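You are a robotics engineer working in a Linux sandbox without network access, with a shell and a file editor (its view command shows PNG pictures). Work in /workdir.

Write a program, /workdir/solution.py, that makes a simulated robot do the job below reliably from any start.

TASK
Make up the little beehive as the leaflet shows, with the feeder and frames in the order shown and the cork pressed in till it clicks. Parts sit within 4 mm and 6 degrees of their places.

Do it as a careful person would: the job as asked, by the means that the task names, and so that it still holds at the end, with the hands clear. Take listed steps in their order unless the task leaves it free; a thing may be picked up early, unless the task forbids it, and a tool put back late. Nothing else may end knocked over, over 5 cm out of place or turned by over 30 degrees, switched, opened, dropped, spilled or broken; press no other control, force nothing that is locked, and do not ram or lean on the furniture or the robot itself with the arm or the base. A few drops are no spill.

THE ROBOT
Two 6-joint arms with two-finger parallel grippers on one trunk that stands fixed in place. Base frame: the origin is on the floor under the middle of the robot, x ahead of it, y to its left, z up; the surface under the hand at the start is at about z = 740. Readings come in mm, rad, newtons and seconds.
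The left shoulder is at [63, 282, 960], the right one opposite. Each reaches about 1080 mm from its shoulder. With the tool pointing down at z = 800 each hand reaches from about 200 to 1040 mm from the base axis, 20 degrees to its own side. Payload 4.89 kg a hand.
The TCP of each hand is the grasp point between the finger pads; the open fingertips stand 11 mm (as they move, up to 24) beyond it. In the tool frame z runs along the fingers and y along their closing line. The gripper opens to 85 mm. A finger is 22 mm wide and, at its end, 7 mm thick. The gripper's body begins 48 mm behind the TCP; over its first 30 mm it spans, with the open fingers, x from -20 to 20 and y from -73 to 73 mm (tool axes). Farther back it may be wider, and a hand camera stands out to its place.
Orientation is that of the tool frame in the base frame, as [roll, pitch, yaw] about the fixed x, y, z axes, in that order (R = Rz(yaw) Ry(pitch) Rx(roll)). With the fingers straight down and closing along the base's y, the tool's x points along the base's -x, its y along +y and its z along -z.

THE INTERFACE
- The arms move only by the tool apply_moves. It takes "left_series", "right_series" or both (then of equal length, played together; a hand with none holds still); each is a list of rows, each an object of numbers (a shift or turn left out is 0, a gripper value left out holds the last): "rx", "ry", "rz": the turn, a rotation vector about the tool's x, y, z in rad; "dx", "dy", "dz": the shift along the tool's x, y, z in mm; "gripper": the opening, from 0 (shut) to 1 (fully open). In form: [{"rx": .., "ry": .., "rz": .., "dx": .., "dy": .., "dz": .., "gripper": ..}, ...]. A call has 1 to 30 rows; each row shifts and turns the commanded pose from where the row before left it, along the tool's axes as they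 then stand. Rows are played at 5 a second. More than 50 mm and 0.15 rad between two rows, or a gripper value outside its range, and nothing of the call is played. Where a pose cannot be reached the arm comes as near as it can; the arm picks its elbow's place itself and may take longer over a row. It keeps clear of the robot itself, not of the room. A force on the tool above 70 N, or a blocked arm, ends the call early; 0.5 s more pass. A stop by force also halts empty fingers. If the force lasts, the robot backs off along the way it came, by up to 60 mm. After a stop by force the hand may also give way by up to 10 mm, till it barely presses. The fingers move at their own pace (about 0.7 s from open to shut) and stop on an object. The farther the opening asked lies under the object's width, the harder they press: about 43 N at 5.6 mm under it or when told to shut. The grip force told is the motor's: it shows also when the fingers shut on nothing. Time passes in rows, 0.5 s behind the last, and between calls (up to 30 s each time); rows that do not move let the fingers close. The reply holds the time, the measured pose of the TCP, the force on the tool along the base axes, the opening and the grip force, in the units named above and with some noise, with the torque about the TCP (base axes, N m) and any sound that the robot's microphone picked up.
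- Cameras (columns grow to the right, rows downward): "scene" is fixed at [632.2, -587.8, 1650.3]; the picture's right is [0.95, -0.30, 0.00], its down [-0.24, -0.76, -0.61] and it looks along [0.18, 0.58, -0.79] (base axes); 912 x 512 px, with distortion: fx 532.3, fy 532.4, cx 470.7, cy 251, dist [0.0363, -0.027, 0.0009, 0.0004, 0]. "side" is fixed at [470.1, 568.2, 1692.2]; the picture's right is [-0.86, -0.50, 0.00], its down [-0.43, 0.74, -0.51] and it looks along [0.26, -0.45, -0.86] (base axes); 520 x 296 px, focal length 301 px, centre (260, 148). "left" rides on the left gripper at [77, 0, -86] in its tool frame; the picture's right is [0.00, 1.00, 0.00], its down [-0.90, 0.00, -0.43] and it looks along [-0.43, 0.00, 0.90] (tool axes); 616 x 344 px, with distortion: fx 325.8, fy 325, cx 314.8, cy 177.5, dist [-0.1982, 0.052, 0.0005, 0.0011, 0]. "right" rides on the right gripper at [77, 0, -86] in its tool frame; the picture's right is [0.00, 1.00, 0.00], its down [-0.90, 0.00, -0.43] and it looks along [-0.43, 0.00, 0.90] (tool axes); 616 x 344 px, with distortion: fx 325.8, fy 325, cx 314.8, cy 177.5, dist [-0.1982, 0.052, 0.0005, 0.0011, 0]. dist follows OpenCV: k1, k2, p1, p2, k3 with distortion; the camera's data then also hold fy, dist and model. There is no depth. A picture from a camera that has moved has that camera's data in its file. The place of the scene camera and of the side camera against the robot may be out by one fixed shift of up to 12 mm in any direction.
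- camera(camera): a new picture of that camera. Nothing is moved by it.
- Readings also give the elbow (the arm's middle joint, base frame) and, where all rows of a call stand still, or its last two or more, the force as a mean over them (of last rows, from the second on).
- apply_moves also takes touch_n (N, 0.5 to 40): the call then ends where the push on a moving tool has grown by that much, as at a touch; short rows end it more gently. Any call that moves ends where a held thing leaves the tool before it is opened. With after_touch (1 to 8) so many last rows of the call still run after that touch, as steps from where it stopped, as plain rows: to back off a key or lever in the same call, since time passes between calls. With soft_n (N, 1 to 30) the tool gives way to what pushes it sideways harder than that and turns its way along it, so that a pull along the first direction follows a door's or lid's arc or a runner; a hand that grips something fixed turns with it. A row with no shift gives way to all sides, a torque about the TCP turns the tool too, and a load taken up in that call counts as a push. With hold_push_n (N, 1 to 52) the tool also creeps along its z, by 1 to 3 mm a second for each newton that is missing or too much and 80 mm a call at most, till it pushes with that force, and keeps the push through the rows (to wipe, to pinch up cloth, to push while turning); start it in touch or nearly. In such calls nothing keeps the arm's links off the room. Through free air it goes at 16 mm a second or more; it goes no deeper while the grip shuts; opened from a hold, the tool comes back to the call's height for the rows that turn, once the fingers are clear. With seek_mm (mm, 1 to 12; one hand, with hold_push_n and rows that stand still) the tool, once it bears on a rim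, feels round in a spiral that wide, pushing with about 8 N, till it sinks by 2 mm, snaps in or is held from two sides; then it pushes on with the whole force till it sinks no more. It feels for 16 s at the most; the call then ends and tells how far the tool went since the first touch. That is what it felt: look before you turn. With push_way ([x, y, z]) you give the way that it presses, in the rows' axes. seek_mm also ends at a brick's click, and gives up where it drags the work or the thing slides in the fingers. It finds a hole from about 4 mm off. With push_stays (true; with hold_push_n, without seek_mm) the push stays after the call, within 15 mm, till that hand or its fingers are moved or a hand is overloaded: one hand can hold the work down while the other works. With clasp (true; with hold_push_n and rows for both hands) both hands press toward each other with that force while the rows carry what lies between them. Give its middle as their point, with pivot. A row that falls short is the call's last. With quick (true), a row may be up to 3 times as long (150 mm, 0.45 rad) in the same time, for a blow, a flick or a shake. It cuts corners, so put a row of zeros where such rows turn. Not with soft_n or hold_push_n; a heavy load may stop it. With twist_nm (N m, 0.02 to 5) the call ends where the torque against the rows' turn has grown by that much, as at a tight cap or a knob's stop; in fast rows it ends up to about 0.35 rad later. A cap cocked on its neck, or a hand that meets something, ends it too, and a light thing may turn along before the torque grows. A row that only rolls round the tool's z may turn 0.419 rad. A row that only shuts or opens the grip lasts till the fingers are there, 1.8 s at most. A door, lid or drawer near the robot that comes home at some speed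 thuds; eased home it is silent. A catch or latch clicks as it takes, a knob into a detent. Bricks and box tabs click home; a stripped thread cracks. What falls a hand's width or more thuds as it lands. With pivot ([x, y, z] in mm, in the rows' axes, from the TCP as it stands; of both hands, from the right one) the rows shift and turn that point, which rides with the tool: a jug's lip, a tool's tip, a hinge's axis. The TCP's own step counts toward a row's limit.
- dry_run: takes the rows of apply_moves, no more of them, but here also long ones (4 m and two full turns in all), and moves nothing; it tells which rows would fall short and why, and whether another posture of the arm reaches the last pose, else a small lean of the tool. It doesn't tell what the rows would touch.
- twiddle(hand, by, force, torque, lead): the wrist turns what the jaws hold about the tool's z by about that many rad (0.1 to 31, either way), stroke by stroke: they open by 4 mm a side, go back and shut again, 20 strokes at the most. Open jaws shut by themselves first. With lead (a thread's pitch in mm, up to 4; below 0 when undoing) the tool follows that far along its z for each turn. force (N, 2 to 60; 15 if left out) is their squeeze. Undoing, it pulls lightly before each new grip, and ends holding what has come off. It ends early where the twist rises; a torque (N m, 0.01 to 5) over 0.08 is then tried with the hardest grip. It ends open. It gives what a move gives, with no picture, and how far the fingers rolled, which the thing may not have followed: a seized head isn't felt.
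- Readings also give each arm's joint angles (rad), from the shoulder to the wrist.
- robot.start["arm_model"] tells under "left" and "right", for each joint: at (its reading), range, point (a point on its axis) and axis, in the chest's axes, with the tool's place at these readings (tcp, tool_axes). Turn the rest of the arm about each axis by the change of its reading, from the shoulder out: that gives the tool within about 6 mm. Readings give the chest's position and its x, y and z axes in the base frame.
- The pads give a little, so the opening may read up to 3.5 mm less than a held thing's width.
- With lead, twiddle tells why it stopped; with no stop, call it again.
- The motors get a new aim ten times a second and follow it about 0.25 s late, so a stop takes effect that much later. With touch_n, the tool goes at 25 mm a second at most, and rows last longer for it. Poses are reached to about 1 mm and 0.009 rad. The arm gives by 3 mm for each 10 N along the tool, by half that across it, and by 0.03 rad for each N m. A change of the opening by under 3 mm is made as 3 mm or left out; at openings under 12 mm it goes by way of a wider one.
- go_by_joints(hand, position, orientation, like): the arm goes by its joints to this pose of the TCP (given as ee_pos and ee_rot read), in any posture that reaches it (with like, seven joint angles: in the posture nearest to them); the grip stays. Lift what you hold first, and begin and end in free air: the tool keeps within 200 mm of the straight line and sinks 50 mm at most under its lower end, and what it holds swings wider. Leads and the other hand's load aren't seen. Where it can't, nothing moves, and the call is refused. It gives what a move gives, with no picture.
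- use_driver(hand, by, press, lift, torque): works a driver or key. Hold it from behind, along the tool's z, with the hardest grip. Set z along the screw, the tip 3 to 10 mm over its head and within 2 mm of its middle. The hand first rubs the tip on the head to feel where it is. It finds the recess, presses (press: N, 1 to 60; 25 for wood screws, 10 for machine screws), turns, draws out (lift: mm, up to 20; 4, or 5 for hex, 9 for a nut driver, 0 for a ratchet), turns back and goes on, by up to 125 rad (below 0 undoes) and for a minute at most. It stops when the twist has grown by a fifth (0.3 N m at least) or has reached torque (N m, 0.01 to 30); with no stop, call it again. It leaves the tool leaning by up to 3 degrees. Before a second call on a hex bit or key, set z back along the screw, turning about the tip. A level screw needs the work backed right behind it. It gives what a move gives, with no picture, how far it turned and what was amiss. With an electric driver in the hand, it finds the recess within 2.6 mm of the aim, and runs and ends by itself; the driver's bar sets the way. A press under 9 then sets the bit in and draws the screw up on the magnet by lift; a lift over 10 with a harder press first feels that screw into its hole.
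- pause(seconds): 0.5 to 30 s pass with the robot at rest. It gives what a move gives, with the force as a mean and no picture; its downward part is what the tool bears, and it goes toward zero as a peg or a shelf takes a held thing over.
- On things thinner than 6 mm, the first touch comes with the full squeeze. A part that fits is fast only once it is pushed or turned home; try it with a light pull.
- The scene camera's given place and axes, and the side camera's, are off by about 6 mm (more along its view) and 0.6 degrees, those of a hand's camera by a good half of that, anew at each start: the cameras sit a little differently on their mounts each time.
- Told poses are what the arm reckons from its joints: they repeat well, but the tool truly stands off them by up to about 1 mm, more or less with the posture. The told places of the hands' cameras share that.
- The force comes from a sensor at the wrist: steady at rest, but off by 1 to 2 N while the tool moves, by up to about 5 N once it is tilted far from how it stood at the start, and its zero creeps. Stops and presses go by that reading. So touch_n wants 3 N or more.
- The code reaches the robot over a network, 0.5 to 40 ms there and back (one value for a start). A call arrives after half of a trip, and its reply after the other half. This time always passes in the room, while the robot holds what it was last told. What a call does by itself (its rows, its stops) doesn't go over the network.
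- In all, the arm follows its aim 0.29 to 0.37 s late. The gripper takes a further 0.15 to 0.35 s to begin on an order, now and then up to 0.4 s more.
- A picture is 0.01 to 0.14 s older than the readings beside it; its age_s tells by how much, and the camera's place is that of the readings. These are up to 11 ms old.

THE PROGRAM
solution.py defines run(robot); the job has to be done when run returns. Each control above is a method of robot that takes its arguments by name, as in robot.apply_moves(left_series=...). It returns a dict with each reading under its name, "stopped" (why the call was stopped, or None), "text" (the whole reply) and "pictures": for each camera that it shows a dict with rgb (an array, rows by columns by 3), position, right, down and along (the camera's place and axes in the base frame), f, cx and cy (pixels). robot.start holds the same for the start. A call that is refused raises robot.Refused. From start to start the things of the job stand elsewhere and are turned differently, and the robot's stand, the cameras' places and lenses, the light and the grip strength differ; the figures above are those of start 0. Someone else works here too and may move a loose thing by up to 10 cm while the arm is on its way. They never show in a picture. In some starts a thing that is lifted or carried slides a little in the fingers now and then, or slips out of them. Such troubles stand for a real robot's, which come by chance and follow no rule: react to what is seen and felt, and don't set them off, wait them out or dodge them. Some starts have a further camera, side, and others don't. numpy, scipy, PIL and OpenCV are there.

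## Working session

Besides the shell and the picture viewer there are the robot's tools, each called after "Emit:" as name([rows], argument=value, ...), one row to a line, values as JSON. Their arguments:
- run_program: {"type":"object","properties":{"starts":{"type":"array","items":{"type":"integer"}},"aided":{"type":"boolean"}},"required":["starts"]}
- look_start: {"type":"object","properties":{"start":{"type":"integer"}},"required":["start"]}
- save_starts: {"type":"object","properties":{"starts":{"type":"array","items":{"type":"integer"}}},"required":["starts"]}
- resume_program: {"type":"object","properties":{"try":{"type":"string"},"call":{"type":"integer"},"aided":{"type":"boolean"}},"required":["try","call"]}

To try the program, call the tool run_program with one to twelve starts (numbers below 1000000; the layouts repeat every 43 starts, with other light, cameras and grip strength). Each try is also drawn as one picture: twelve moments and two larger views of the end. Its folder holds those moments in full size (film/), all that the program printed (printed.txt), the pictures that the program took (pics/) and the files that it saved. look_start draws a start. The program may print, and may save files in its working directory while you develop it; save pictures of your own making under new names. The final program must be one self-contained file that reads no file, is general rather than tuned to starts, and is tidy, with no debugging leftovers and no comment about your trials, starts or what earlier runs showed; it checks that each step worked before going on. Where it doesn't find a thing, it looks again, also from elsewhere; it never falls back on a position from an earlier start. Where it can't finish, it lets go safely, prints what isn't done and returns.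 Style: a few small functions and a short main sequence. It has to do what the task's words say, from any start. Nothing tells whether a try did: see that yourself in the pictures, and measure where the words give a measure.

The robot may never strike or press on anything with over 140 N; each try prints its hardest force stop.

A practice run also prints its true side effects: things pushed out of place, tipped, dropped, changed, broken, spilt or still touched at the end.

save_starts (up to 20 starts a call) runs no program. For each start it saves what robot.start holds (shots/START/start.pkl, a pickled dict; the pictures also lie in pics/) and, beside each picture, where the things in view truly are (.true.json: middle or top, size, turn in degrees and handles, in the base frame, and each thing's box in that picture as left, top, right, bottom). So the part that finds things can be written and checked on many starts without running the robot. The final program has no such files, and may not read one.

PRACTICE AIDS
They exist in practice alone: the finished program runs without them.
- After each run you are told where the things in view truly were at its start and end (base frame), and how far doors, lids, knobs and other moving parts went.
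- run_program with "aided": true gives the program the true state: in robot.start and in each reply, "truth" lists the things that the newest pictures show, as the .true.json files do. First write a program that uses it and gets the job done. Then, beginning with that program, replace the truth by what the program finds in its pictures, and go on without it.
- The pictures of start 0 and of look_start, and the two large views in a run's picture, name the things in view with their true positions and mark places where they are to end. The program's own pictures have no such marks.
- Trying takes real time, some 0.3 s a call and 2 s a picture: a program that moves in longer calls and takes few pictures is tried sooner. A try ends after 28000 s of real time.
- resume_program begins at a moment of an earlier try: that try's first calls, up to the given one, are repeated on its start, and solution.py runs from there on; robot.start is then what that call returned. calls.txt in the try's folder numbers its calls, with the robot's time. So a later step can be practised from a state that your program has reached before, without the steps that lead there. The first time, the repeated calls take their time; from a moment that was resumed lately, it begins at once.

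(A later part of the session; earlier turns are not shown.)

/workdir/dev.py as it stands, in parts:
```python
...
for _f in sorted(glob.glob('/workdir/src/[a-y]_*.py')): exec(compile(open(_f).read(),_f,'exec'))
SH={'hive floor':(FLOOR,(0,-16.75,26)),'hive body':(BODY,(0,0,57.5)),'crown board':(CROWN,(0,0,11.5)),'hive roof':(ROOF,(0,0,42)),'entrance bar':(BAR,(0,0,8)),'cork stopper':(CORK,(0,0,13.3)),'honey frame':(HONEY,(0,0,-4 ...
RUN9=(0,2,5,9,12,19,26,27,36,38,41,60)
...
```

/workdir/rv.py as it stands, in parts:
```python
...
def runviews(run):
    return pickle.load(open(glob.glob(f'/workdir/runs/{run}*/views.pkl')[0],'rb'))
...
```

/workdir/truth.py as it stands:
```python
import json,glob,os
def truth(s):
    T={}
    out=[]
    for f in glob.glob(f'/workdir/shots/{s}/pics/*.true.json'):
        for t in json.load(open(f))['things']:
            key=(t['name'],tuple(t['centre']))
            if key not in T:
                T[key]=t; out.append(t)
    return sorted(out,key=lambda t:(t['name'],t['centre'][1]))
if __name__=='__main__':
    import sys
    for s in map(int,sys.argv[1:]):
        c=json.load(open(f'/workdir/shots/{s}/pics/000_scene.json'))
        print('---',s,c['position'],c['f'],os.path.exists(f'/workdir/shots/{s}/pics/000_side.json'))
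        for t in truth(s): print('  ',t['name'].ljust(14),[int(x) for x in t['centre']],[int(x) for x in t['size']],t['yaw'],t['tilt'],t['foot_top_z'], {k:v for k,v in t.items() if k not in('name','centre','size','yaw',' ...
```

```bash
cd /workdir && for s in 43 70 81; do echo == $s; grep -n "ADDED crown" -A200 runs/017_start$s/log.txt | cut -c1-200; done
```

```text
== 43
180:[372 793s 1337r] ADDED crown board [  -3.    -0.2  154.    -0.     0.  -180. ]
181-[372 793s 1343r] PICK cork left final  cost 1.4 lean 12 hold [ -3.9   1.   39.7  21.9 166.6  -2.3] lift [ 0.  0. 24.]
182-[375 804s 1357r]  refind cork [110] 0.75 moved 0.1 err[-0.5 -0.3  0.3] y-81.6 t0.0/0
183-[377 811s 1365r]  refind cork [111] 0.73 moved 0.3 err[-0.3 -0.4  0.3] y-81.5 t0.0/0
184-[384 821s 1380r]  load [112] 0 d [ 0.2 -0.3 -0.   0.   0.1  0.2] err[-0.2 -0.3  0.6] y-81.7 t0.2/0 w 31.6
185-[385 826s 1390r]  site [853.  52. 918.] up [ 0. -0.  1.]
186-[386 826s 1390r]  load [113] 0 d [-0.  -0.1 -0.1  0.   0.   0.2] err[-0.9 -0.3  1. ] y-82.7 t0.2/0 w 31.6
187-[386 826s 1391r]  refind hive [113] 0.77 moved 0.5 err[ 0.  -0.8  0.2] y0.3 t0.1/0
188-[388 828s 1396r]  load [114] 0 d [ 0.   0.  -0.1 -0.  -0.  -0. ] err[-0.1 -0.9  0.6] y-82.7 t0.3/0 w 31.6
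189-[388 828s 1396r]  refind hive [114] 0.73 moved 0.0 err[ 0.1 -0.8  0.2] y0.3 t0.1/0
190-[392 834s 1408r]   stop left row 6 : touch  [850.6, 52.5, 953.7] [-1.0, -0.6, -0.2] 31.6
191-[392 834s 1408r]  down [ 0.1 -0.5  9.4  0.1  0.3  0. ]
192-[393 834s 1409r]  load [115] 0 d [ 0.2  0.3 -0.   0.   0.   0.1] err[-0.4 -0.7  0.9] y-82.8 t0.3/0 w 31.6
193-[393 834s 1409r]  refind hive [115] 0.78 moved 0.1 err[ 0.1 -0.9  0.2] y0.3 t0.1/0
194-[395 841s 1423r]  post True [ 756. -172. 1153.]
195-[397 841s 1425r]  load [116, 117] 0 d [ 0.1 -0.1 -0.   0.   0.   0. ] err[-0.5 -0.5  0.9] y-82.9 t0.3/0 w 31.6
196-[397 841s 1426r]  refind hive [116, 117] 0.75 moved 0.6 err[ 0.1 -0.4  0.2] y0.3 t0.1/0
197-[401 848s 1438r]   stop left row 6 : touch  [851.2, 52.9, 953.8] [-1.2, -0.1, -0.2] 31.6
198-[401 848s 1438r]  down [-0.4 -0.3  9.5  0.  -0.1 -0.2]
199-[403 848s 1440r]  load [118, 119] 0 d [-0.2 -0.2  0.   0.  -0.   0.1] err[-0.7 -0.7  0.1] y-83.1 t0.2/0 w 31.6
200-[403 848s 1441r]  refind hive [118, 119] 0.73 moved 0.3 err[ 0.4 -0.5  0.2] y0.2 t0.1/0
201-[406 851s 1447r]  load [120, 121] 0 d [ 0.   0.1 -0.   0.  -0.   0.1] err[-0.7 -0.6  0.6] y-82.6 t0.2/0 w 31.6
202-[406 851s 1448r]  refind hive [120, 121] 0.74 moved 0.1 err[ 0.3 -0.5  0.3] y0.2 t0.1/0
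203-[410 858s 1463r]   stop left row 9 : touch  [849.8, 53.4, 946.8] [-1.3, 0.0, 0.8] 31.6
204-[410 858s 1463r]  down [ 0.3 -0.2  2.5  0.  -0.2  0.1]
205-[412 858s 1465r]  load [122, 123] 0 d [-0.5  0.   0.1  0.   0.   0.1] err[-0.5 -1.3  0.1] y-82.7 t0.2/0 w 31.6
206-[412 858s 1466r]  refind hive [122, 123] 0.74 moved 0.3 err[ 0.1 -0.2  0.3] y0.3 t0.1/0
207-[418 874s 1490r]   stop left row 10 : touch  [848.3, 53.4, 959.0] [-1.3, -0.1, 0.4] 0.0
208-[419 876s 1499r]    left  HEARD snap [848.4, 53.7, 957.7] [-3.4, 1.1, 20.7] 0.0
209-[424 888s 1521r]  refind hive [124, 125] 0.8 moved 0.5 err[-0.3 -0.5  0.3] y0.4 t0.1/0
210-[424 888s 1523r] VERIFY cork True 0.64 [ 0.3 -0.2  0.   0.   0.  -0. ] err[-0.5 -1.4 -0.4] y-82.6 t0.1/0
211-[424 888s 1523r] ADDED cork [ -2.7   0.  165.    0.    0.   90. ]
212-[426 897s 1539r] PICK roof right final  cost 2.5 lean 20 hold [ -6.9   0.   93.6   0.  160.    0. ] lift [ 0.  0. 24.]
213-[429 904s 1549r]  refind roof [126] 0.8 moved 0.9 err[ 0.3 -0.4 -0. ] y-0.6 t0.0/0
214-[431 910s 1558r]  refind roof [127] 0.82 moved 0.1 err[ 0.3 -0.4 -0. ] y-0.5 t0.0/0
215-[438 920s 1574r]  load [128] 0.93 d [ 0.1 -1.2  0.   0.  -0.   0. ] err[-0.4 -0.2 -0.3] y-0.5 t0.1/0 w 18.0
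216-[439 926s 1587r]  site [853.  49. 928.] up [-0. -0.  1.]
217-[440 931s 1595r]  post True [ 755.  275. 1160.]
218-[442 931s 1596r]  load [129, 130] 0.88 d [ 3.6 -0.2  8.6 -0.   0.1 -0. ] err[-0.3 -0.3 -0.5] y0.3 t0.3/0 w 18.0
219-[442 931s 1598r]  refind hive [129, 130] 0.72 moved 0.3 err[-0.5 -0.5  0.3] y0.1 t0.1/0
220-[445 936s 1610r]  load [131, 132] 0.9 d [ 0.2  0.3 -0.  -0.   0.  -0.1] err[-0.5 -0.6 -0.8] y0.4 t0.2/0 w 18.0
221-[445 936s 1611r]  refind hive [131, 132] 0.63 moved 0.4 err[-0.3 -0.9  0.3] y0.2 t0.1/0
222-[449 947s 1634r]   stop right row 27 : touch  [851.1, 42.4, 989.9] [-1.0, -1.3, -2.5] 18.0
223-[449 947s 1634r]  down [ 0.2 -0.7  0.4 -0.1 -0.3  0.1]
224-[451 947s 1636r]  load [133, 134] 0.9 d [ 0.2 -0.1 -0.1 -0.1  0.  -0.1] err[ 0.2 -0.3 -0.3] y0.5 t0.3/0 w 18.0
225-[451 947s 1637r]  refind hive [133, 134] 0.46 moved 0.3 err[-0.4 -0.6  0.3] y0.2 t0.1/0
226-[458 969s 1677r]  refind hive [135, 136] 0.47 moved 0.8 err[ 0.3 -0.3  0.3] y0.4 t0.1/0
227-[458 969s 1677r] VERIFY roof True 0.84 [ 0.1 -0.6  0.  -0.   0.   0. ] err[-0.1 -0.3 -0.7] y0.4 t0.1/0
228-[458 969s 1678r] ADDED roof [  -0.6    0.3  146.    -0.     0.  -179.9]
229-[459 976s 1688r] END
== 70
205:[434 921s 1552r] ADDED crown board [ -0.2   1.9 154.   -0.    0.  180. ]
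206-[434 921s 1554r] PICK cork right final  cost 1.9 lean 0 hold [ -0.   -0.   37.9 -68.9 166.3   0. ] lift [ 0.  0. 24.]
207-[437 929s 1562r]  refind cork [138] 0.82 moved 0.6 err[-1.   0.2  0.3] y-1.0 t0.0/0
208-[439 936s 1572r]  refind cork [139] 0.82 moved 0.2 err[-1.1  0.2  0.3] y-1.1 t0.0/0
209-[446 945s 1585r]  load [140] 0 d [-0.3  0.7 -0.1  0.  -0.  -0.1] err[-0.4  0.   0.4] y-1.0 t0.0/0 w 31.9
210-[447 947s 1589r]   stop right row 5 : the held thing left the tool; the commanded pose is now the measured one  [890.6, -172.4, 906.8] [-0.9, 0.7, -0.1] 0.0
211-[447 947s 1589r] STUCK the arm was stopped on its way score 0 in ['seat', 'hover', 'carry', 'travel']
212-[450 956s 1599r] SURVEY
213-[467 982s 1639r]  spot cork 0.75 err[-1.   0.2  0.3] y-7.6 t0.0/0
214-[467 982s 1639r] HUNT cork [ 891. -171.  883.] views from 149
215-[491 1055s 1750r]  inspect cork [155, 156, 157] 0.79 err[-0.2 -0.1  0.3] y-10.8 t0.0/0 up [-0. -0.  1.]
216-[491 1055s 1750r]  hunted cork [ 891. -172.  753.] err[-0.2 -0.1  0.3] y-10.8 t0.0/0
217-[491 1055s 1750r] surveyed [('hive', 'err[0.8 1.5 0. ] y0.5 t0.0/0'), ('holder', 'err[-2.   1.4  0.5] y0.2 t0.0/0')] [array([ 1.1, -0.8, -2.5,  0.1, -0.2,  0.2]), array([ 1.2, -1.6, -6.2, -0. , -0
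218-[491 1055s 1752r] PICK cork right final  cost 2.0 lean 0 hold [   0.    -0.    37.9 -173.9   46.6    0. ] lift [ 0.  0. 32.]
219-[494 1067s 1770r]  refind cork [158] 0.8 moved 0.8 err[-0.6 -0.8  0.3] y-11.0 t0.0/0
220-[496 1074s 1780r]  refind cork [159] 0.74 moved 0.3 err[-0.6 -0.6  0.3] y-11.2 t0.0/0
221-[503 1084s 1794r]  load [160] 0 d [-0.1  1.2 -0.   0.  -0.  -0. ] err[-0.5 -0.6 -0.2] y-11.2 t0.0/0 w 31.9
222-[505 1098s 1816r]  site [735. -80. 918.] up [-0. -0.  1.]
223-[506 1098s 1817r]  load [161] 0 d [-0.5 -0.4 -0.   0.   0.  -0.1] err[ 0.4 -0.3  0.5] y-10.5 t0.1/1 w 31.9
224-[506 1098s 1817r]  refind hive [161] 0.67 moved 1.1 err[1.6 0.7 0. ] y0.6 t0.0/0
225-[508 1100s 1821r]  load [162] 0 d [ 0.2  0.1 -0.   0.   0.  -0. ] err[0.7 0.1 0.5] y-10.5 t0.1/1 w 31.9
226-[508 1100s 1822r]  refind hive [162] 0.72 moved 0.2 err[1.8 0.7 0. ] y0.7 t0.0/0
227-[512 1107s 1834r]   stop right row 9 : touch  [735.7, -80.5, 945.6] [-0.1, 0.2, 1.8] 31.9
228-[512 1107s 1834r]  down [-0.   0.1  2.6  0.1 -0.  -0. ]
229-[513 1107s 1835r]  load [163] 0 d [ 0.2  0.1  0.   0.  -0.  -0.2] err[ 0.2  0.  -0.1] y-10.2 t0.1/1 w 31.9
230-[513 1107s 1836r]  refind hive [163] 0.73 moved 0.4 err[2.  0.9 0. ] y0.7 t0.0/0
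231-[518 1116s 1851r]   stop right row 11 : touch  [735.7, -81.2, 957.5] [0.0, 1.1, 1.3] 0.0
232-[520 1122s 1866r]    right  HEARD snap [736.1, -81.2, 955.9] [-6.4, -2.1, 35.6] 0.0
233-[525 1135s 1888r]  refind hive [164, 165] 0.81 moved 0.7 err[2.1 1.6 0. ] y0.6 t0.0/0
234-[525 1135s 1890r] VERIFY cork True 0.69 [-0.  -0.3  0.   0.   0.   0.2] err[-0.3 -0.1 -0.7] y-10.2 t0.0/0
235-[525 1135s 1890r] ADDED cork [ -0.2   1.6 165.   -0.    0.    0.2]
236-[525 1135s 1891r] PICK roof right final  cost 0.9 lean 0 hold [ -0.    0.   91.3   0.  180.    0. ] lift [ 0.  0. 24.]
237-[528 1144s 1901r]  refind roof [166] 0.82 moved 0.8 err[-1.3 -0.1  0. ] y-0.3 t0.0/0
238-[530 1150s 1910r]  refind roof [167] 0.86 moved 0.4 err[-0.9 -0.   0. ] y-0.2 t0.0/0
239-[536 1160s 1923r]   stop right row 5 : the held thing left the tool; the commanded pose is now the measured one  [949.0, -420.4, 855.2] [-0.2, 0.7, 1.0] 0.0
240-[538 1163s 1927r] STUCK the roof did not come along score 0.86 in ['do_step', 'advance', 'carry_out', 'grip']
241-[539 1169s 1934r] SURVEY
242-[556 1194s 1970r]  spot roof 0.82 err[-0.3  0.2  0. ] y0.2 t0.0/0
243-[556 1194s 1970r] HUNT roof [ 949. -421.  805.] views from 176
244-[574 1237s 2038r]  inspect roof [182, 183, 184] 0.85 err[-0.8  0.2 -0. ] y0.2 t0.0/0 up [0. 0. 1.]
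245-[574 1237s 2038r]  hunted roof [ 952. -422.  781.] err[-0.8  0.2 -0. ] y0.2 t0.0/0
246-[574 1237s 2038r] surveyed [('hive', 'err[1.7 1.7 0. ] y0.5 t0.0/0'), ('holder', 'err[-1.6  1.3  0.5] y0.2 t0.0/0')] [array([ 1.1, -0.8, -2.5,  0.1, -0.2,  0.2]), array([ 1.2, -1.6, -6.2, -0. , -0
247-[574 1237s 2038r] PICK roof right final  cost 0.9 lean 0 hold [ -0.    0.   91.3 180.    0.    0. ] lift [ 0.  0. 24.]
248-[577 1245s 2050r]  refind roof [185] 0.76 moved 0.7 err[-0.3 -0.3 -0. ] y0.3 t0.0/0
249-[579 1252s 2058r]  refind roof [186] 0.85 moved 0.7 err[ 0.4 -0.2 -0. ] y0.2 t0.0/0
250-[586 1262s 2071r]  load [187] 0.95 d [-0.   0.8 -0.  -0.  -0.  -0.1] err[-0.2 -0.3 -0. ] y0.2 t0.0/0 w 18.1
251-[587 1268s 2084r]  site [737. -79. 928.] up [ 0. -0.  1.]
252-[588 1273s 2092r]  post True [ 675.  146. 1161.]
253-[590 1273s 2093r]  load [188, 189] 0.81 d [ 0.8 -0.4  1.2  0.2 -0.3  0. ] err[ 0.2  0.7 -1. ] y0.2 t0.4/0 w 18.1
254-[590 1273s 2095r]  refind hive [188, 189] 0.56 moved 2.9 err[-1.1  2.5  0.1] y0.6 t0.0/0
255-[593 1277s 2103r]  load [190, 191] 0.8 d [ 0.4  0.5 -0.  -0.  -0.  -0.1] err[ 0.4  1.  -1.5] y0.3 t0.2/1 w 18.1
256-[593 1277s 2105r]  refind hive [190, 191] 0.45 moved 0.3 err[-0.9  2.2  0.1] y0.8 t0.0/0
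257-[597 1288s 2127r]   stop right row 27 : touch  [734.3, -79.8, 979.0] [-0.4, 0.5, -0.4] 18.1
258-[597 1288s 2127r]  down [-0.3 -0.8 -0.2  0.1  0.3 -0.2]
259-[599 1288s 2128r]  load [192, 193] 0.81 d [ 0.3 -0.6 -0.   0.  -0.  -0. ] err[ 0.3  1.1 -1.2] y0.4 t0.3/0 w 18.1
260-[599 1288s 2130r]  refind hive [192, 193] 0.44 moved 0.9 err[-0.1  1.8  0.1] y1.0 t0.0/0
261-[606 1308s 2162r]  refind hive [194, 195] 0.44 moved 1.7 err[1.6 1.5 0.1] y-0.0 t0.0/0
262-[606 1308s 2162r] VERIFY roof True 0.88 [ 0.1  2.1  0.   0.  -0.   0.5] err[ 0.5  0.6 -0.9] y0.2 t0.0/0
263-[606 1308s 2163r] ADDED roof [  0.4   3.3 146.   -0.   -0.    0.3]
264-[607 1316s 2171r] END
== 81
199:[429 982s 1623r] ADDED crown board [   0.8   -2.9  154.     0.     0.  -179.6]
200-[429 982s 1627r] PICK cork left final  cost 1.4 lean 12 hold [ -3.5   2.   39.7  43.6 162.6  -4.6] lift [ 0.  0. 24.]
201-[432 994s 1641r]  refind cork [134] 0.82 moved 0.8 err[-1.2  0.6  0.3] y-40.1 t0.0/0
202-[434 1001s 1653r]  refind cork [135] 0.82 moved 0.4 err[-0.9  0.9  0.3] y-40.3 t0.0/0
203-[441 1011s 1669r]  load [136] 0 d [ 0.6  0.4 -0.1 -0.   0.  -0. ] err[-1.1  0.8 -0.1] y-40.2 t0.1/0 w 32.0
204-[442 1017s 1678r]  site [631.  28. 918.] up [-0. -0.  1.]
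205-[443 1017s 1679r]  load [137] 0 d [-0.5  0.1  0.   0.  -0.   0.1] err[-1.   0.8  0.1] y-40.4 t0.3/0 w 32.0
206-[443 1017s 1679r]  refind hive [137] 0.77 moved 0.9 err[-0.  -0.3  0.1] y0.4 t0.0/0
207-[445 1019s 1684r]  load [138] 0 d [ 0.2  0.  -0.  -0.   0.   0. ] err[-1.2  0.9 -0.2] y-40.5 t0.0/0 w 32.0
208-[445 1019s 1685r]  refind hive [138] 0.74 moved 0.1 err[-0.  -0.4  0.1] y0.3 t0.0/0
209-[449 1026s 1697r]   stop left row 9 : touch  [628.8, 30.9, 947.0] [-0.3, -0.2, 0.9] 32.0
210-[449 1026s 1697r]  down [ 0.6  0.   2.5  0.  -0.1 -0.1]
211-[450 1026s 1698r]  load [139] 0 d [ 0.2 -0.2 -0.   0.   0.   0.2] err[-1.   1.3 -0.1] y-40.6 t0.1/0 w 32.0
212-[450 1026s 1699r]  refind hive [139] 0.77 moved 0.6 err[ 0.2 -0.9  0.2] y0.2 t0.0/0
213-[455 1036s 1714r]   stop left row 10 : touch  [628.3, 32.2, 959.1] [-0.5, -0.1, 0.9] 0.0
214-[457 1041s 1730r]    left  HEARD snap [628.1, 32.1, 957.3] [-4.2, 4.6, 35.5] 0.0
215-[462 1052s 1750r]  refind hive [140, 141] 0.79 moved 0.6 err[-1.1 -1.5  0.1] y0.4 t0.0/0
216-[462 1052s 1752r] VERIFY cork True 0.67 [ 0.5  0.1 -0.   0.   0.  -0.1] err[-0.9  0.3 -0.6] y-40.3 t0.0/0
217-[462 1052s 1752r] ADDED cork [   0.3   -2.9  165.     0.    -0.  -179.7]
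218-[463 1061s 1767r] PICK roof right final  cost 0.5 lean 0 hold [ -0.    0.   91.3   0.  180.    0. ] lift [ 0.  0. 32.]
219-[466 1067s 1776r]  refind roof [142] 0.86 moved 1.0 err[-2.3  0.9 -0. ] y0.3 t0.0/0
220-[468 1074s 1785r]  refind roof [143] 0.83 moved 0.4 err[-1.9  0.8 -0. ] y0.3 t0.0/0
221-[475 1084s 1805r]  load [144] 0.92 d [ 0.   0.9  0.   0.1 -0.  -0.2] err[-1.   2.6 -0.1] y-0.1 t0.2/0 w 18.0
222-[476 1091s 1818r]  site [632.  25. 928.] up [-0.  0.  1.]
223-[477 1096s 1828r]  post True [ 555.  263. 1160.]
224-[479 1096s 1829r]  load [145, 146] 0.8 d [ 0.2 -0.8  0.1 -0.   0.   0.6] err[-2.   0.4  0.7] y-0.6 t0.1/1 w 18.0
225-[479 1096s 1830r]  refind hive [145, 146] 0.45 moved 0.6 err[-1.5 -1.   0.1] y0.3 t0.0/0
226-[482 1099s 1841r]  load [147, 148] 0.79 d [ 0.  -0.4  0.  -0.  -0.  -0.1] err[-1.6  0.3  0.2] y-0.0 t0.1/1 w 18.0
227-[482 1099s 1843r]  refind hive [147, 148] 0.44 moved 0.3 err[-1.4 -1.3  0.1] y0.3 t0.0/0
228-[486 1110s 1868r]   stop right row 26 : touch  [630.7, 24.8, 978.8] [-1.0, -1.3, 0.9] 18.0
229-[486 1110s 1868r]  down [ 0.6  0.3  0.8  0.1 -0.1 -0. ]
230-[488 1110s 1870r]  load [149, 150] 0.84 d [ 0.1  0.4  0.  -0.1  0.   0. ] err[-2.4  0.7 -0.1] y-0.9 t0.3/0 w 18.0
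231-[488 1110s 1871r]  refind hive [149, 150] 0.42 moved 1.0 err[-1.7 -0.3  0.1] y0.4 t0.0/0
232-[496 1136s 1913r]  refind hive [151, 152] 0.44 moved 1.6 err[-1.5  1.3  0.1] y0.4 t0.0/0
233-[496 1136s 1913r] VERIFY roof True 0.81 [-0.7  2.5  0.   0.  -0.   0.3] err[-1.8  1.2 -0.9] y-0.5 t0.0/0
234-[496 1136s 1914r] ADDED roof [ -0.4   1.9 146.    0.    0.    0.1]
235-[497 1143s 1925r] END
```

```bash
cd /workdir && for s in 43 81 91; do echo == $s; grep -n "PICK crown" -A22 runs/017_start$s/log.txt | cut -c1-200 | tail -24; grep ADDED runs/017_start$s/log.txt; done
```

```text
== 43
163-[337 721s 1213r] VERIFY crown board False 0.82 [-3.7  0.3  0.   0.  -0.  -0. ] err[-0.6  0.2 -0.3] y0.3 t0.1/0
164:[339 729s 1225r] PICK crown board left final  cost 1.3 lean 12 hold [   2.6    2.6   31.7   64.6 -155.9    6.8] lift [ 0.  0. 24.]
165-[342 737s 1235r]  refind crown board [99] 0.82 moved 1.3 err[-1.4 -0.8 -0.3] y0.3 t0.1/0
166-[344 743s 1243r]  refind crown board [100] 0.77 moved 0.2 err[-1.5 -0.7 -0.3] y0.3 t0.1/0
167-[351 753s 1263r]  load [101] 0.88 d [-0.2 -0.1  0.   0.  -0.   0.1] err[-1.6 -0.4 -0.5] y0.2 t0.1/0 w 45.6
168-[352 755s 1266r]  site [854.  53. 906.] up [-0. -0.  1.]
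169-[353 760s 1276r]  post True [ 758. -169. 1142.]
170-[355 760s 1277r]  load [102, 103] 0.83 d [ 0.5 -0.2  0.  -0.1  0.1 -0. ] err[-1.3 -0.6 -0.7] y0.2 t0.5/0 w 45.6
171-[355 760s 1278r]  refind hive [102, 103] 0.65 moved 2.2 err[-0.4  0.8  0.2] y0.5 t0.1/0
172-[358 762s 1286r]  load [104, 105] 0.81 d [-0.2  0.2 -0.  -0.   0.  -0.1] err[-1.2 -0.4 -0.6] y-0.2 t0.1/0 w 45.6
173-[358 762s 1287r]  refind hive [104, 105] 0.72 moved 0.7 err[-0.3  1.5  0.2] y0.5 t0.1/0
174-[362 769s 1302r]   stop left row 7 : touch  [850.7, 55.3, 926.0] [-1.0, -0.3, -0.4] 45.6
175-[362 769s 1302r]  down [0.4 0.1 0.3 0.1 0.  0.2]
176-[364 769s 1303r]  load [106, 107] 0.83 d [ 0.1 -0.  -0.  -0.1  0.   0.2] err[-1.2 -0.2  0. ] y-0.4 t0.1/0 w 45.6
177-[364 769s 1304r]  refind hive [106, 107] 0.55 moved 10.5 err[-2.5 -8.8  0.2] y0.7 t0.1/0
178-[372 793s 1337r]  refind hive [108, 109] 0.47 moved 8.4 err[-0.4 -0.6  0.2] y0.3 t0.1/0
179-[372 793s 1337r] VERIFY crown board True 0.84 [ 2.5 -0.  -0.  -0.  -0.  -0. ] err[-0.9 -0.3 -0.3] y0.3 t0.1/0
180-[372 793s 1337r] ADDED crown board [  -3.    -0.2  154.    -0.     0.  -180. ]
181-[372 793s 1343r] PICK cork left final  cost 1.4 lean 12 hold [ -3.9   1.   39.7  21.9 166.6  -2.3] lift [ 0.  0. 24.]
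182-[375 804s 1357r]  refind cork [110] 0.75 moved 0.1 err[-0.5 -0.3  0.3] y-81.6 t0.0/0
183-[377 811s 1365r]  refind cork [111] 0.73 moved 0.3 err[-0.3 -0.4  0.3] y-81.5 t0.0/0
184-[384 821s 1380r]  load [112] 0 d [ 0.2 -0.3 -0.   0.   0.1  0.2] err[-0.2 -0.3  0.6] y-81.7 t0.2/0 w 31.6
185-[385 826s 1390r]  site [853.  52. 918.] up [ 0. -0.  1.]
186-[386 826s 1390r]  load [113] 0 d [-0.  -0.1 -0.1  0.   0.   0.2] err[-0.9 -0.3  1. ] y-82.7 t0.2/0 w 31.6
[98 221s 349r] ADDED entrance bar [  -0.7  -76.    23.     0.     0.  -180. ]
[169 384s 630r] ADDED body [  -0.5   -0.3   39.    -0.     0.  -179.9]
[196 436s 730r] ADDED feeder [ 76.   -1.8 152.8   0.    0.1 179.9]
[223 489s 825r] ADDED brood frame [ -0.4  -0.7 151.3   0.   -0.  179.9]
[250 544s 915r] ADDED brood frame [ -38.3   -0.4  151.3   -0.     0.  -179.7]
[277 599s 1011r] ADDED honey frame [ 37.5  -1.1 152.5   0.1   0.1 179.7]
[304 652s 1095r] ADDED honey frame [ -76.3   -0.5  152.4   -0.    -0.1 -179.7]
[372 793s 1337r] ADDED crown board [  -3.    -0.2  154.    -0.     0.  -180. ]
[424 888s 1523r] ADDED cork [ -2.7   0.  165.    0.    0.   90. ]
[458 969s 1678r] ADDED roof [  -0.6    0.3  146.    -0.     0.  -179.9]
== 81
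183:[397 917s 1516r] PICK crown board left final  cost 0.8 lean 0 hold [ -0.    0.   29.9   0.  180.    0. ] lift [ 0.  0. 24.]
184-[400 924s 1525r]  refind crown board [123] 0.84 moved 0.6 err[-0.7  0.3  0.5] y0.2 t0.0/0
185-[402 931s 1534r]  refind crown board [124] 0.71 moved 0.3 err[-0.8 -0.   0.5] y-0.0 t0.0/0
186-[409 942s 1548r]  load [125] 0.78 d [-0.2  1.   0.  -0.  -0.1  0.1] err[-0.9  0.2  0.3] y-0.0 t0.1/0 w 46.0
187-[410 948s 1560r]  site [630.  26. 906.] up [-0. -0.  1.]
188-[411 953s 1568r]  post True [ 554. -182. 1141.]
189-[413 953s 1570r]  load [126, 127] 0.87 d [ 0.5 -0.9  0.1 -0.  -0.1 -0.1] err[-0.3 -0.2 -0.5] y0.0 t0.1/0 w 46.0
190-[413 953s 1571r]  refind hive [126, 127] 0.5 moved 0.8 err[-1.3  0.4  0.1] y0.4 t0.0/0
191-[416 956s 1578r]  load [128, 129] 0.86 d [ 0.3  0.4  0.1 -0.  -0.   0. ] err[-1.2  0.8 -0.4] y0.1 t0.0/0 w 46.0
192-[416 956s 1579r]  refind hive [128, 129] 0.52 moved 1.6 err[0.1 1.2 0.1] y0.4 t0.0/0
193-[420 962s 1592r]   stop left row 7 : touch  [632.2, 27.8, 924.5] [-0.2, 0.2, 0.4] 46.0
194-[420 962s 1592r]  down [-0.2  0.3  0.6 -0.  -0.   0.1]
195-[422 962s 1593r]  load [130, 131] 0.85 d [ 0.2 -0.   0.  -0.  -0.  -0. ] err[-0.5  0.1  0.2] y-0.6 t0.1/0 w 46.0
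196-[422 962s 1594r]  refind hive [130, 131] 0.45 moved 0.1 err[0.2 1.3 0.1] y0.4 t0.0/0
197-[429 982s 1622r]  refind hive [132, 133] 0.44 moved 2.2 err[-0.8 -0.7  0.1] y0.3 t0.0/0
198-[429 982s 1622r] VERIFY crown board True 0.87 [-0.5  2.2 -0.  -0.   0.   0.5] err[-1.   0.1 -0.4] y-0.3 t0.0/0
199-[429 982s 1623r] ADDED crown board [   0.8   -2.9  154.     0.     0.  -179.6]
200-[429 982s 1627r] PICK cork left final  cost 1.4 lean 12 hold [ -3.5   2.   39.7  43.6 162.6  -4.6] lift [ 0.  0. 24.]
201-[432 994s 1641r]  refind cork [134] 0.82 moved 0.8 err[-1.2  0.6  0.3] y-40.1 t0.0/0
202-[434 1001s 1653r]  refind cork [135] 0.82 moved 0.4 err[-0.9  0.9  0.3] y-40.3 t0.0/0
203-[441 1011s 1669r]  load [136] 0 d [ 0.6  0.4 -0.1 -0.   0.  -0. ] err[-1.1  0.8 -0.1] y-40.2 t0.1/0 w 32.0
204-[442 1017s 1678r]  site [631.  28. 918.] up [-0. -0.  1.]
205-[443 1017s 1679r]  load [137] 0 d [-0.5  0.1  0.   0.  -0.   0.1] err[-1.   0.8  0.1] y-40.4 t0.3/0 w 32.0
[171 411s 668r] ADDED entrance bar [ -1.1 -76.2  23.    0.    0.    0.4]
[204 478s 797r] ADDED body [  0.2  -0.6  39.    0.    0.  179.8]
[293 688s 1122r] ADDED feeder [ 75.5  -0.7 151.3  -0.    0.    0. ]
[317 739s 1212r] ADDED brood frame [  0.1   0.1 151.3   0.   -0.  179.9]
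[345 801s 1319r] ADDED brood frame [-37.6   0.2 151.3   0.    0.   -0.2]
[370 860s 1417r] ADDED honey frame [ 38.1  -0.6 151.3  -0.    0.   -0.1]
[397 917s 1516r] ADDED honey frame [-76.1   0.4 151.3   0.    0.  179.5]
[429 982s 1623r] ADDED crown board [   0.8   -2.9  154.     0.     0.  -179.6]
[462 1052s 1752r] ADDED cork [   0.3   -2.9  165.     0.    -0.  -179.7]
[496 1136s 1914r] ADDED roof [ -0.4   1.9 146.    0.    0.    0.1]
== 91
148:[293 687s 1164r] PICK crown board right final  cost 0.7 lean 0 hold [ -0.    0.   29.9   0.  180.    0. ] lift [ 0.  0. 24.]
149-[296 693s 1174r]  refind crown board [88] 0.82 moved 0.5 err[-0.8  0.2  0.5] y0.1 t0.0/0
150-[298 700s 1181r]  refind crown board [89] 0.66 moved 0.7 err[-0.1 -0.   0.5] y0.0 t0.0/0
151-[305 711s 1198r]  load [90] 0.78 d [-0.3 -0.4  0.   0.  -0.1 -0.1] err[-0.3  0.1  0.4] y0.1 t0.1/0 w 46.0
152-[307 721s 1222r]  site [713. -21. 906.] up [0. 0. 1.]
153-[308 726s 1231r]  post True [ 614.  202. 1141.]
154-[310 726s 1233r]  load [91, 92] 0.82 d [ 0.  -0.4 -0.   0.   0.  -0. ] err[-0.2 -0.5 -1.1] y-0.4 t0.2/0 w 46.0
155-[310 726s 1233r]  refind hive [91, 92] 0.7 moved 0.3 err[ 1.4 -0.7  0.2] y-0.5 t0.1/0
156-[313 729s 1241r]  load [93, 94] 0.81 d [ 0.1 -0.2  0.1  0.  -0.1 -0. ] err[-0.1  0.   0.2] y0.2 t0.4/0 w 46.0
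157-[313 729s 1241r]  refind hive [93, 94] 0.55 moved 0.3 err[ 1.2 -0.9  0.2] y-0.6 t0.1/0
158-[317 736s 1257r]   stop right row 7 : touch  [713.6, -21.7, 925.1] [-0.2, -0.1, -0.8] 46.0
159-[317 736s 1257r]  down [ 0.5  0.2  0.7 -0.1 -0.2 -0.1]
160-[319 736s 1258r]  load [95, 96] 0.8 d [ 0.3  0.   0.   0.  -0.1  0.1] err[ 0.  -0.3 -0.6] y0.1 t0.3/0 w 46.0
161-[319 736s 1259r]  refind hive [95, 96] 0.46 moved 0.2 err[ 1.3 -0.8  0.2] y-0.6 t0.1/0
162-[326 757s 1294r]  refind hive [97, 98] 0.46 moved 0.3 err[ 1.6 -0.7  0.2] y-0.6 t0.1/0
163-[326 757s 1294r] VERIFY crown board True 0.86 [ 0.6 -0.2  0.   0.  -0.  -0. ] err[-0.  -0.5 -0.3] y0.2 t0.1/0
164-[326 757s 1295r] ADDED crown board [  0.7  -0.1 154.    0.   -0.   -0.2]
165-[326 757s 1296r] PICK cork right final  cost 1.3 lean 0 hold [  -0.    -0.    37.9 -109.6  142.8    0. ] lift [ 0.  0. 24.]
166-[329 765s 1304r]  refind cork [99] 0.68 moved 0.4 err[ 0.3 -0.2  0.3] y-75.6 t0.0/0
167-[331 772s 1311r]  refind cork [100] 0.66 moved 0.2 err[ 0.5 -0.1  0.3] y-75.6 t0.0/0
168-[338 782s 1326r]  load [101] 0 d [-0.4 -0.  -0.   0.  -0.   0.1] err[ 0.3 -0.   0.4] y-75.7 t0.0/0 w 32.0
169-[339 788s 1335r]  site [713. -21. 918.] up [ 0. -0.  1.]
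170-[340 788s 1336r]  load [102] 0 d [ 0.3 -0.5 -0.  -0.  -0.  -0.3] err[1.  0.2 0.6] y-74.7 t0.5/1 w 32.0
[66 160s 253r] ADDED entrance bar [   0.5  -75.    23.    -0.    -0.  -179.6]
[95 226s 375r] ADDED body [  0.1   0.1  39.   -0.   -0.  179.9]
[186 454s 770r] ADDED feeder [ 76.4   0.2 151.3   0.   -0.    0.2]
[211 508s 869r] ADDED brood frame [  0.6   0.7 151.3  -0.   -0.  179.8]
[238 566s 972r] ADDED brood frame [-38.    0.8 151.3  -0.   -0.  179.5]
[265 624s 1060r] ADDED honey frame [  38.1    0.8  151.3   -0.     0.  -179.9]
[292 681s 1155r] ADDED honey frame [ -75.5    0.9  151.3   -0.     0.  -180. ]
[326 757s 1295r] ADDED crown board [  0.7  -0.1 154.    0.   -0.   -0.2]
[412 894s 1564r] ADDED cork [  0.6   0.4 165.   -0.   -0.  149.5]
[442 964s 1693r] ADDED roof [  0.9  -0.9 146.   -0.    0.  179.7]
```

```bash
cd /workdir && cat > t30.py <<'E'
from dev import *
from rv import *
import sys
for run in sys.argv[1:]:
    D=runviews(run); last=None; print(run)
    for d in D:
        tr={t['name']:t for t in d['truth'] or [] if 'centre' in t}
        if 'hive body' in tr and 'crown board' in tr and tr['crown board']['centre'][2]>880 and abs(tr['hive body']['centre'][2]-837)<3:
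            b,c=tr['hive body'],tr['crown board']
            s=(np.round(np.subtract(c['centre'],b['centre']),1).tolist(), round((c['yaw']-b['yaw']+90)%180-90,1), np.round(b['centre'],1).tolist(), b['yaw'], np.round(np.subtract(tr['cork stopper']['centre'],c['centre']),1).tolist() if 'cork stopper' in tr and tr['cork stopper']['centre'][2]>880 else None, np.round(np.subtract(tr['hive roof']['centre'],b['centre']),1).tolist() if 'hive roof' in tr and tr['hive roof']['centre'][2]>880 else None)
            if s!=last: print(' ',d['n'],s)
            last=s
E
python t30.py 017_start43 017_start70 017_start81 017_start91
```

```text
017_start43
  91 ([0.0, -1.0, 93.0], 1.0, [853.0, 51.0, 837.0], -103.0, None, None)
  93 ([0.0, -1.0, 80.0], 0.0, [853.0, 51.0, 837.0], -103.0, None, None)
  95 ([0.0, -2.0, 69.0], 0.0, [853.0, 51.0, 837.0], -103.0, None, None)
  101 ([0.0, -2.0, 93.0], 0.0, [853.0, 51.0, 837.0], -103.0, None, None)
  102 ([2.0, 2.0, 95.0], 0.0, [853.0, 51.0, 837.0], -103.0, None, None)
  104 ([1.0, 0.0, 80.0], 1.0, [853.0, 51.0, 837.0], -103.0, None, None)
  106 ([1.0, 1.0, 69.0], 1.0, [853.0, 51.0, 837.0], -103.0, None, None)
  108 ([1.0, 1.0, 69.0], 0.0, [853.0, 51.0, 837.0], -103.0, None, None)
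  113 ([1.0, 1.0, 69.0], 0.0, [853.0, 51.0, 837.0], -103.0, [0.0, 0.0, 49.0], None)
  114 ([1.0, 1.0, 69.0], 0.0, [853.0, 51.0, 837.0], -103.0, [0.0, 0.0, 31.0], None)
  115 ([1.0, 1.0, 69.0], 0.0, [853.0, 51.0, 837.0], -103.0, [0.0, 0.0, 21.0], None)
  116 ([1.0, 1.0, 69.0], 0.0, [853.0, 51.0, 837.0], -103.0, [0.0, 0.0, 31.0], None)
  118 ([1.0, 1.0, 69.0], 0.0, [853.0, 51.0, 837.0], -103.0, [1.0, 0.0, 22.0], None)
  120 ([1.0, 1.0, 69.0], 0.0, [853.0, 51.0, 837.0], -103.0, [1.0, 0.0, 31.0], None)
  122 ([1.0, 2.0, 69.0], 0.0, [853.0, 51.0, 837.0], -103.0, [0.0, 0.0, 15.0], None)
  124 ([1.0, 3.0, 69.0], 0.0, [853.0, 50.0, 837.0], -103.0, [0.0, 0.0, 13.0], None)
  129 ([1.0, 3.0, 69.0], 0.0, [853.0, 50.0, 837.0], -103.0, [0.0, 0.0, 13.0], [-49.0, -30.0, 154.0])
  131 ([1.0, 3.0, 69.0], 0.0, [853.0, 50.0, 837.0], -103.0, [0.0, 0.0, 13.0], [-1.0, 0.0, 145.0])
  133 ([1.0, 2.0, 69.0], 0.0, [853.0, 50.0, 837.0], -103.0, [0.0, 0.0, 13.0], [0.0, -1.0, 92.0])
  135 ([1.0, 2.0, 69.0], 0.0, [853.0, 50.0, 837.0], -103.0, [0.0, 0.0, 13.0], [1.0, 0.0, 92.0])
017_start70
  130 ([-1.0, 1.0, 95.0], 1.0, [736.0, -81.0, 837.0], -89.0, None, None)
  132 ([0.0, 0.0, 80.0], 0.0, [736.0, -81.0, 837.0], -89.0, None, None)
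  134 ([0.0, 0.0, 70.0], 0.0, [736.0, -81.0, 837.0], -89.0, None, None)
  136 ([0.0, 0.0, 69.0], 0.0, [736.0, -81.0, 837.0], -89.0, None, None)
  161 ([0.0, 0.0, 69.0], 0.0, [736.0, -81.0, 837.0], -89.0, [-1.0, 1.0, 49.0], None)
  162 ([0.0, 0.0, 69.0], 0.0, [736.0, -81.0, 837.0], -89.0, [-1.0, 0.0, 31.0], None)
  163 ([0.0, 0.0, 69.0], 0.0, [736.0, -81.0, 837.0], -89.0, [0.0, 0.0, 15.0], None)
  164 ([1.0, 1.0, 69.0], 1.0, [736.0, -81.0, 837.0], -89.0, [0.0, 0.0, 13.0], None)
  188 ([1.0, 1.0, 69.0], 1.0, [736.0, -81.0, 837.0], -89.0, [0.0, 0.0, 13.0], [1.0, 2.0, 162.0])
  190 ([1.0, 1.0, 69.0], 1.0, [736.0, -81.0, 837.0], -89.0, [0.0, 0.0, 13.0], [-2.0, 2.0, 146.0])
  192 ([1.0, 1.0, 69.0], 0.0, [736.0, -81.0, 837.0], -89.0, [0.0, 0.0, 13.0], [-2.0, 1.0, 92.0])
017_start81
  126 ([0.0, 1.0, 94.0], 0.0, [632.0, 25.0, 837.0], 165.0, None, None)
  127 ([0.0, 1.0, 93.0], 0.0, [632.0, 25.0, 837.0], 165.0, None, None)
  128 ([-1.0, 1.0, 80.0], 0.0, [632.0, 25.0, 837.0], 165.0, None, None)
  130 ([0.0, 3.0, 69.0], 1.0, [632.0, 25.0, 837.0], 165.0, None, None)
  137 ([0.0, 3.0, 69.0], 1.0, [632.0, 25.0, 837.0], 165.0, [1.0, -1.0, 50.0], None)
  138 ([0.0, 3.0, 69.0], 1.0, [632.0, 25.0, 837.0], 165.0, [1.0, -1.0, 32.0], None)
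  139 ([1.0, 2.0, 69.0], 1.0, [632.0, 25.0, 837.0], 165.0, [0.0, 0.0, 15.0], None)
  140 ([1.0, 2.0, 69.0], 1.0, [632.0, 25.0, 837.0], 165.0, [0.0, 0.0, 13.0], None)
  145 ([1.0, 2.0, 69.0], 1.0, [632.0, 25.0, 837.0], 165.0, [0.0, 0.0, 13.0], [3.0, 1.0, 162.0])
  147 ([1.0, 2.0, 69.0], 1.0, [632.0, 25.0, 837.0], 165.0, [0.0, 0.0, 13.0], [1.0, 0.0, 144.0])
  149 ([1.0, 2.0, 69.0], 1.0, [632.0, 25.0, 837.0], 165.0, [0.0, 0.0, 13.0], [1.0, -1.0, 92.0])
017_start91
  91 ([0.0, 0.0, 95.0], 1.0, [713.0, -21.0, 837.0], -94.0, None, None)
  93 ([0.0, 1.0, 80.0], 0.0, [713.0, -21.0, 837.0], -94.0, None, None)
  95 ([0.0, 0.0, 70.0], 0.0, [713.0, -21.0, 837.0], -94.0, None, None)
  97 ([0.0, 0.0, 69.0], 0.0, [713.0, -21.0, 837.0], -94.0, None, None)
  102 ([0.0, 0.0, 69.0], 0.0, [713.0, -21.0, 837.0], -94.0, [0.0, -1.0, 49.0], None)
  103 ([0.0, 0.0, 69.0], 0.0, [713.0, -21.0, 837.0], -94.0, [0.0, 0.0, 31.0], None)
  104 ([-1.0, -1.0, 69.0], 0.0, [713.0, -21.0, 837.0], -94.0, [0.0, 1.0, 21.0], None)
  105 ([-1.0, -1.0, 69.0], 0.0, [713.0, -21.0, 837.0], -94.0, [-1.0, 0.0, 32.0], None)
  107 ([-1.0, 0.0, 69.0], 0.0, [713.0, -21.0, 837.0], -94.0, [0.0, 0.0, 21.0], None)
  109 ([-1.0, 0.0, 69.0], 0.0, [713.0, -21.0, 837.0], -94.0, [0.0, -1.0, 32.0], None)
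  111 ([-2.0, -1.0, 69.0], 0.0, [713.0, -21.0, 837.0], -94.0, [0.0, 0.0, 21.0], None)
  113 ([-2.0, -1.0, 69.0], 0.0, [713.0, -21.0, 837.0], -94.0, [-1.0, -1.0, 32.0], None)
  115 ([-2.0, -1.0, 69.0], 0.0, [713.0, -21.0, 837.0], -94.0, [0.0, 1.0, 22.0], None)
  117 ([-2.0, -1.0, 69.0], 0.0, [713.0, -21.0, 837.0], -94.0, [0.0, 1.0, 32.0], None)
  119 ([-3.0, -1.0, 69.0], 0.0, [713.0, -21.0, 837.0], -94.0, [0.0, -1.0, 22.0], None)
  121 ([-3.0, -1.0, 69.0], 0.0, [713.0, -21.0, 837.0], -94.0, [-1.0, -2.0, 32.0], None)
  123 ([-3.0, -1.0, 69.0], 0.0, [713.0, -21.0, 837.0], -94.0, [-1.0, 0.0, 21.0], None)
  125 ([-3.0, -1.0, 69.0], 0.0, [713.0, -21.0, 837.0], -94.0, [-1.0, 0.0, 31.0], None)
  127 ([-3.0, -2.0, 69.0], 0.0, [713.0, -21.0, 837.0], -94.0, [1.0, 0.0, 15.0], None)
  129 ([-2.0, -2.0, 69.0], 0.0, [713.0, -21.0, 837.0], -94.0, [0.0, 0.0, 13.0], None)
  134 ([-2.0, -2.0, 69.0], 0.0, [713.0, -21.0, 837.0], -94.0, [0.0, 0.0, 13.0], [-2.0, -1.0, 161.0])
  136 ([-2.0, -2.0, 69.0], 0.0, [713.0, -21.0, 837.0], -94.0, [0.0, 0.0, 13.0], [-1.0, -1.0, 145.0])
  138 ([-2.0, -2.0, 69.0], 0.0, [713.0, -21.0, 837.0], -94.0, [0.0, 0.0, 13.0], [-1.0, -1.0, 92.0])
```

```bash
cd /workdir && for r in runs/01[3-7]*; do echo $r $(grep -c . $r/log.txt) $(grep ADDED $r/log.txt | wc -l) $(ls -la $r/views.pkl | awk '{print $5}'); done; python rv.py 017_start81 1.5 2 128 129 130 131 132a 133a
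```

```text
runs/013_start2 242 8 9847901
runs/013_start4 174 3 5921018
runs/013_start6 243 8 9313333
runs/013_start7 74 1 3296972
runs/014_start6 178 10 7604264
runs/014_start9 179 10 6904483
runs/015_start3 90 2 7515923
runs/015_start7 131 0 4497610
runs/016_start35 70 0 1369793
runs/016_start36 45 0 1034196
runs/017_start43 229 10 11827235
runs/017_start70 264 10 13022169
runs/017_start81 235 10 11477528
runs/017_start91 237 10 9314360
```

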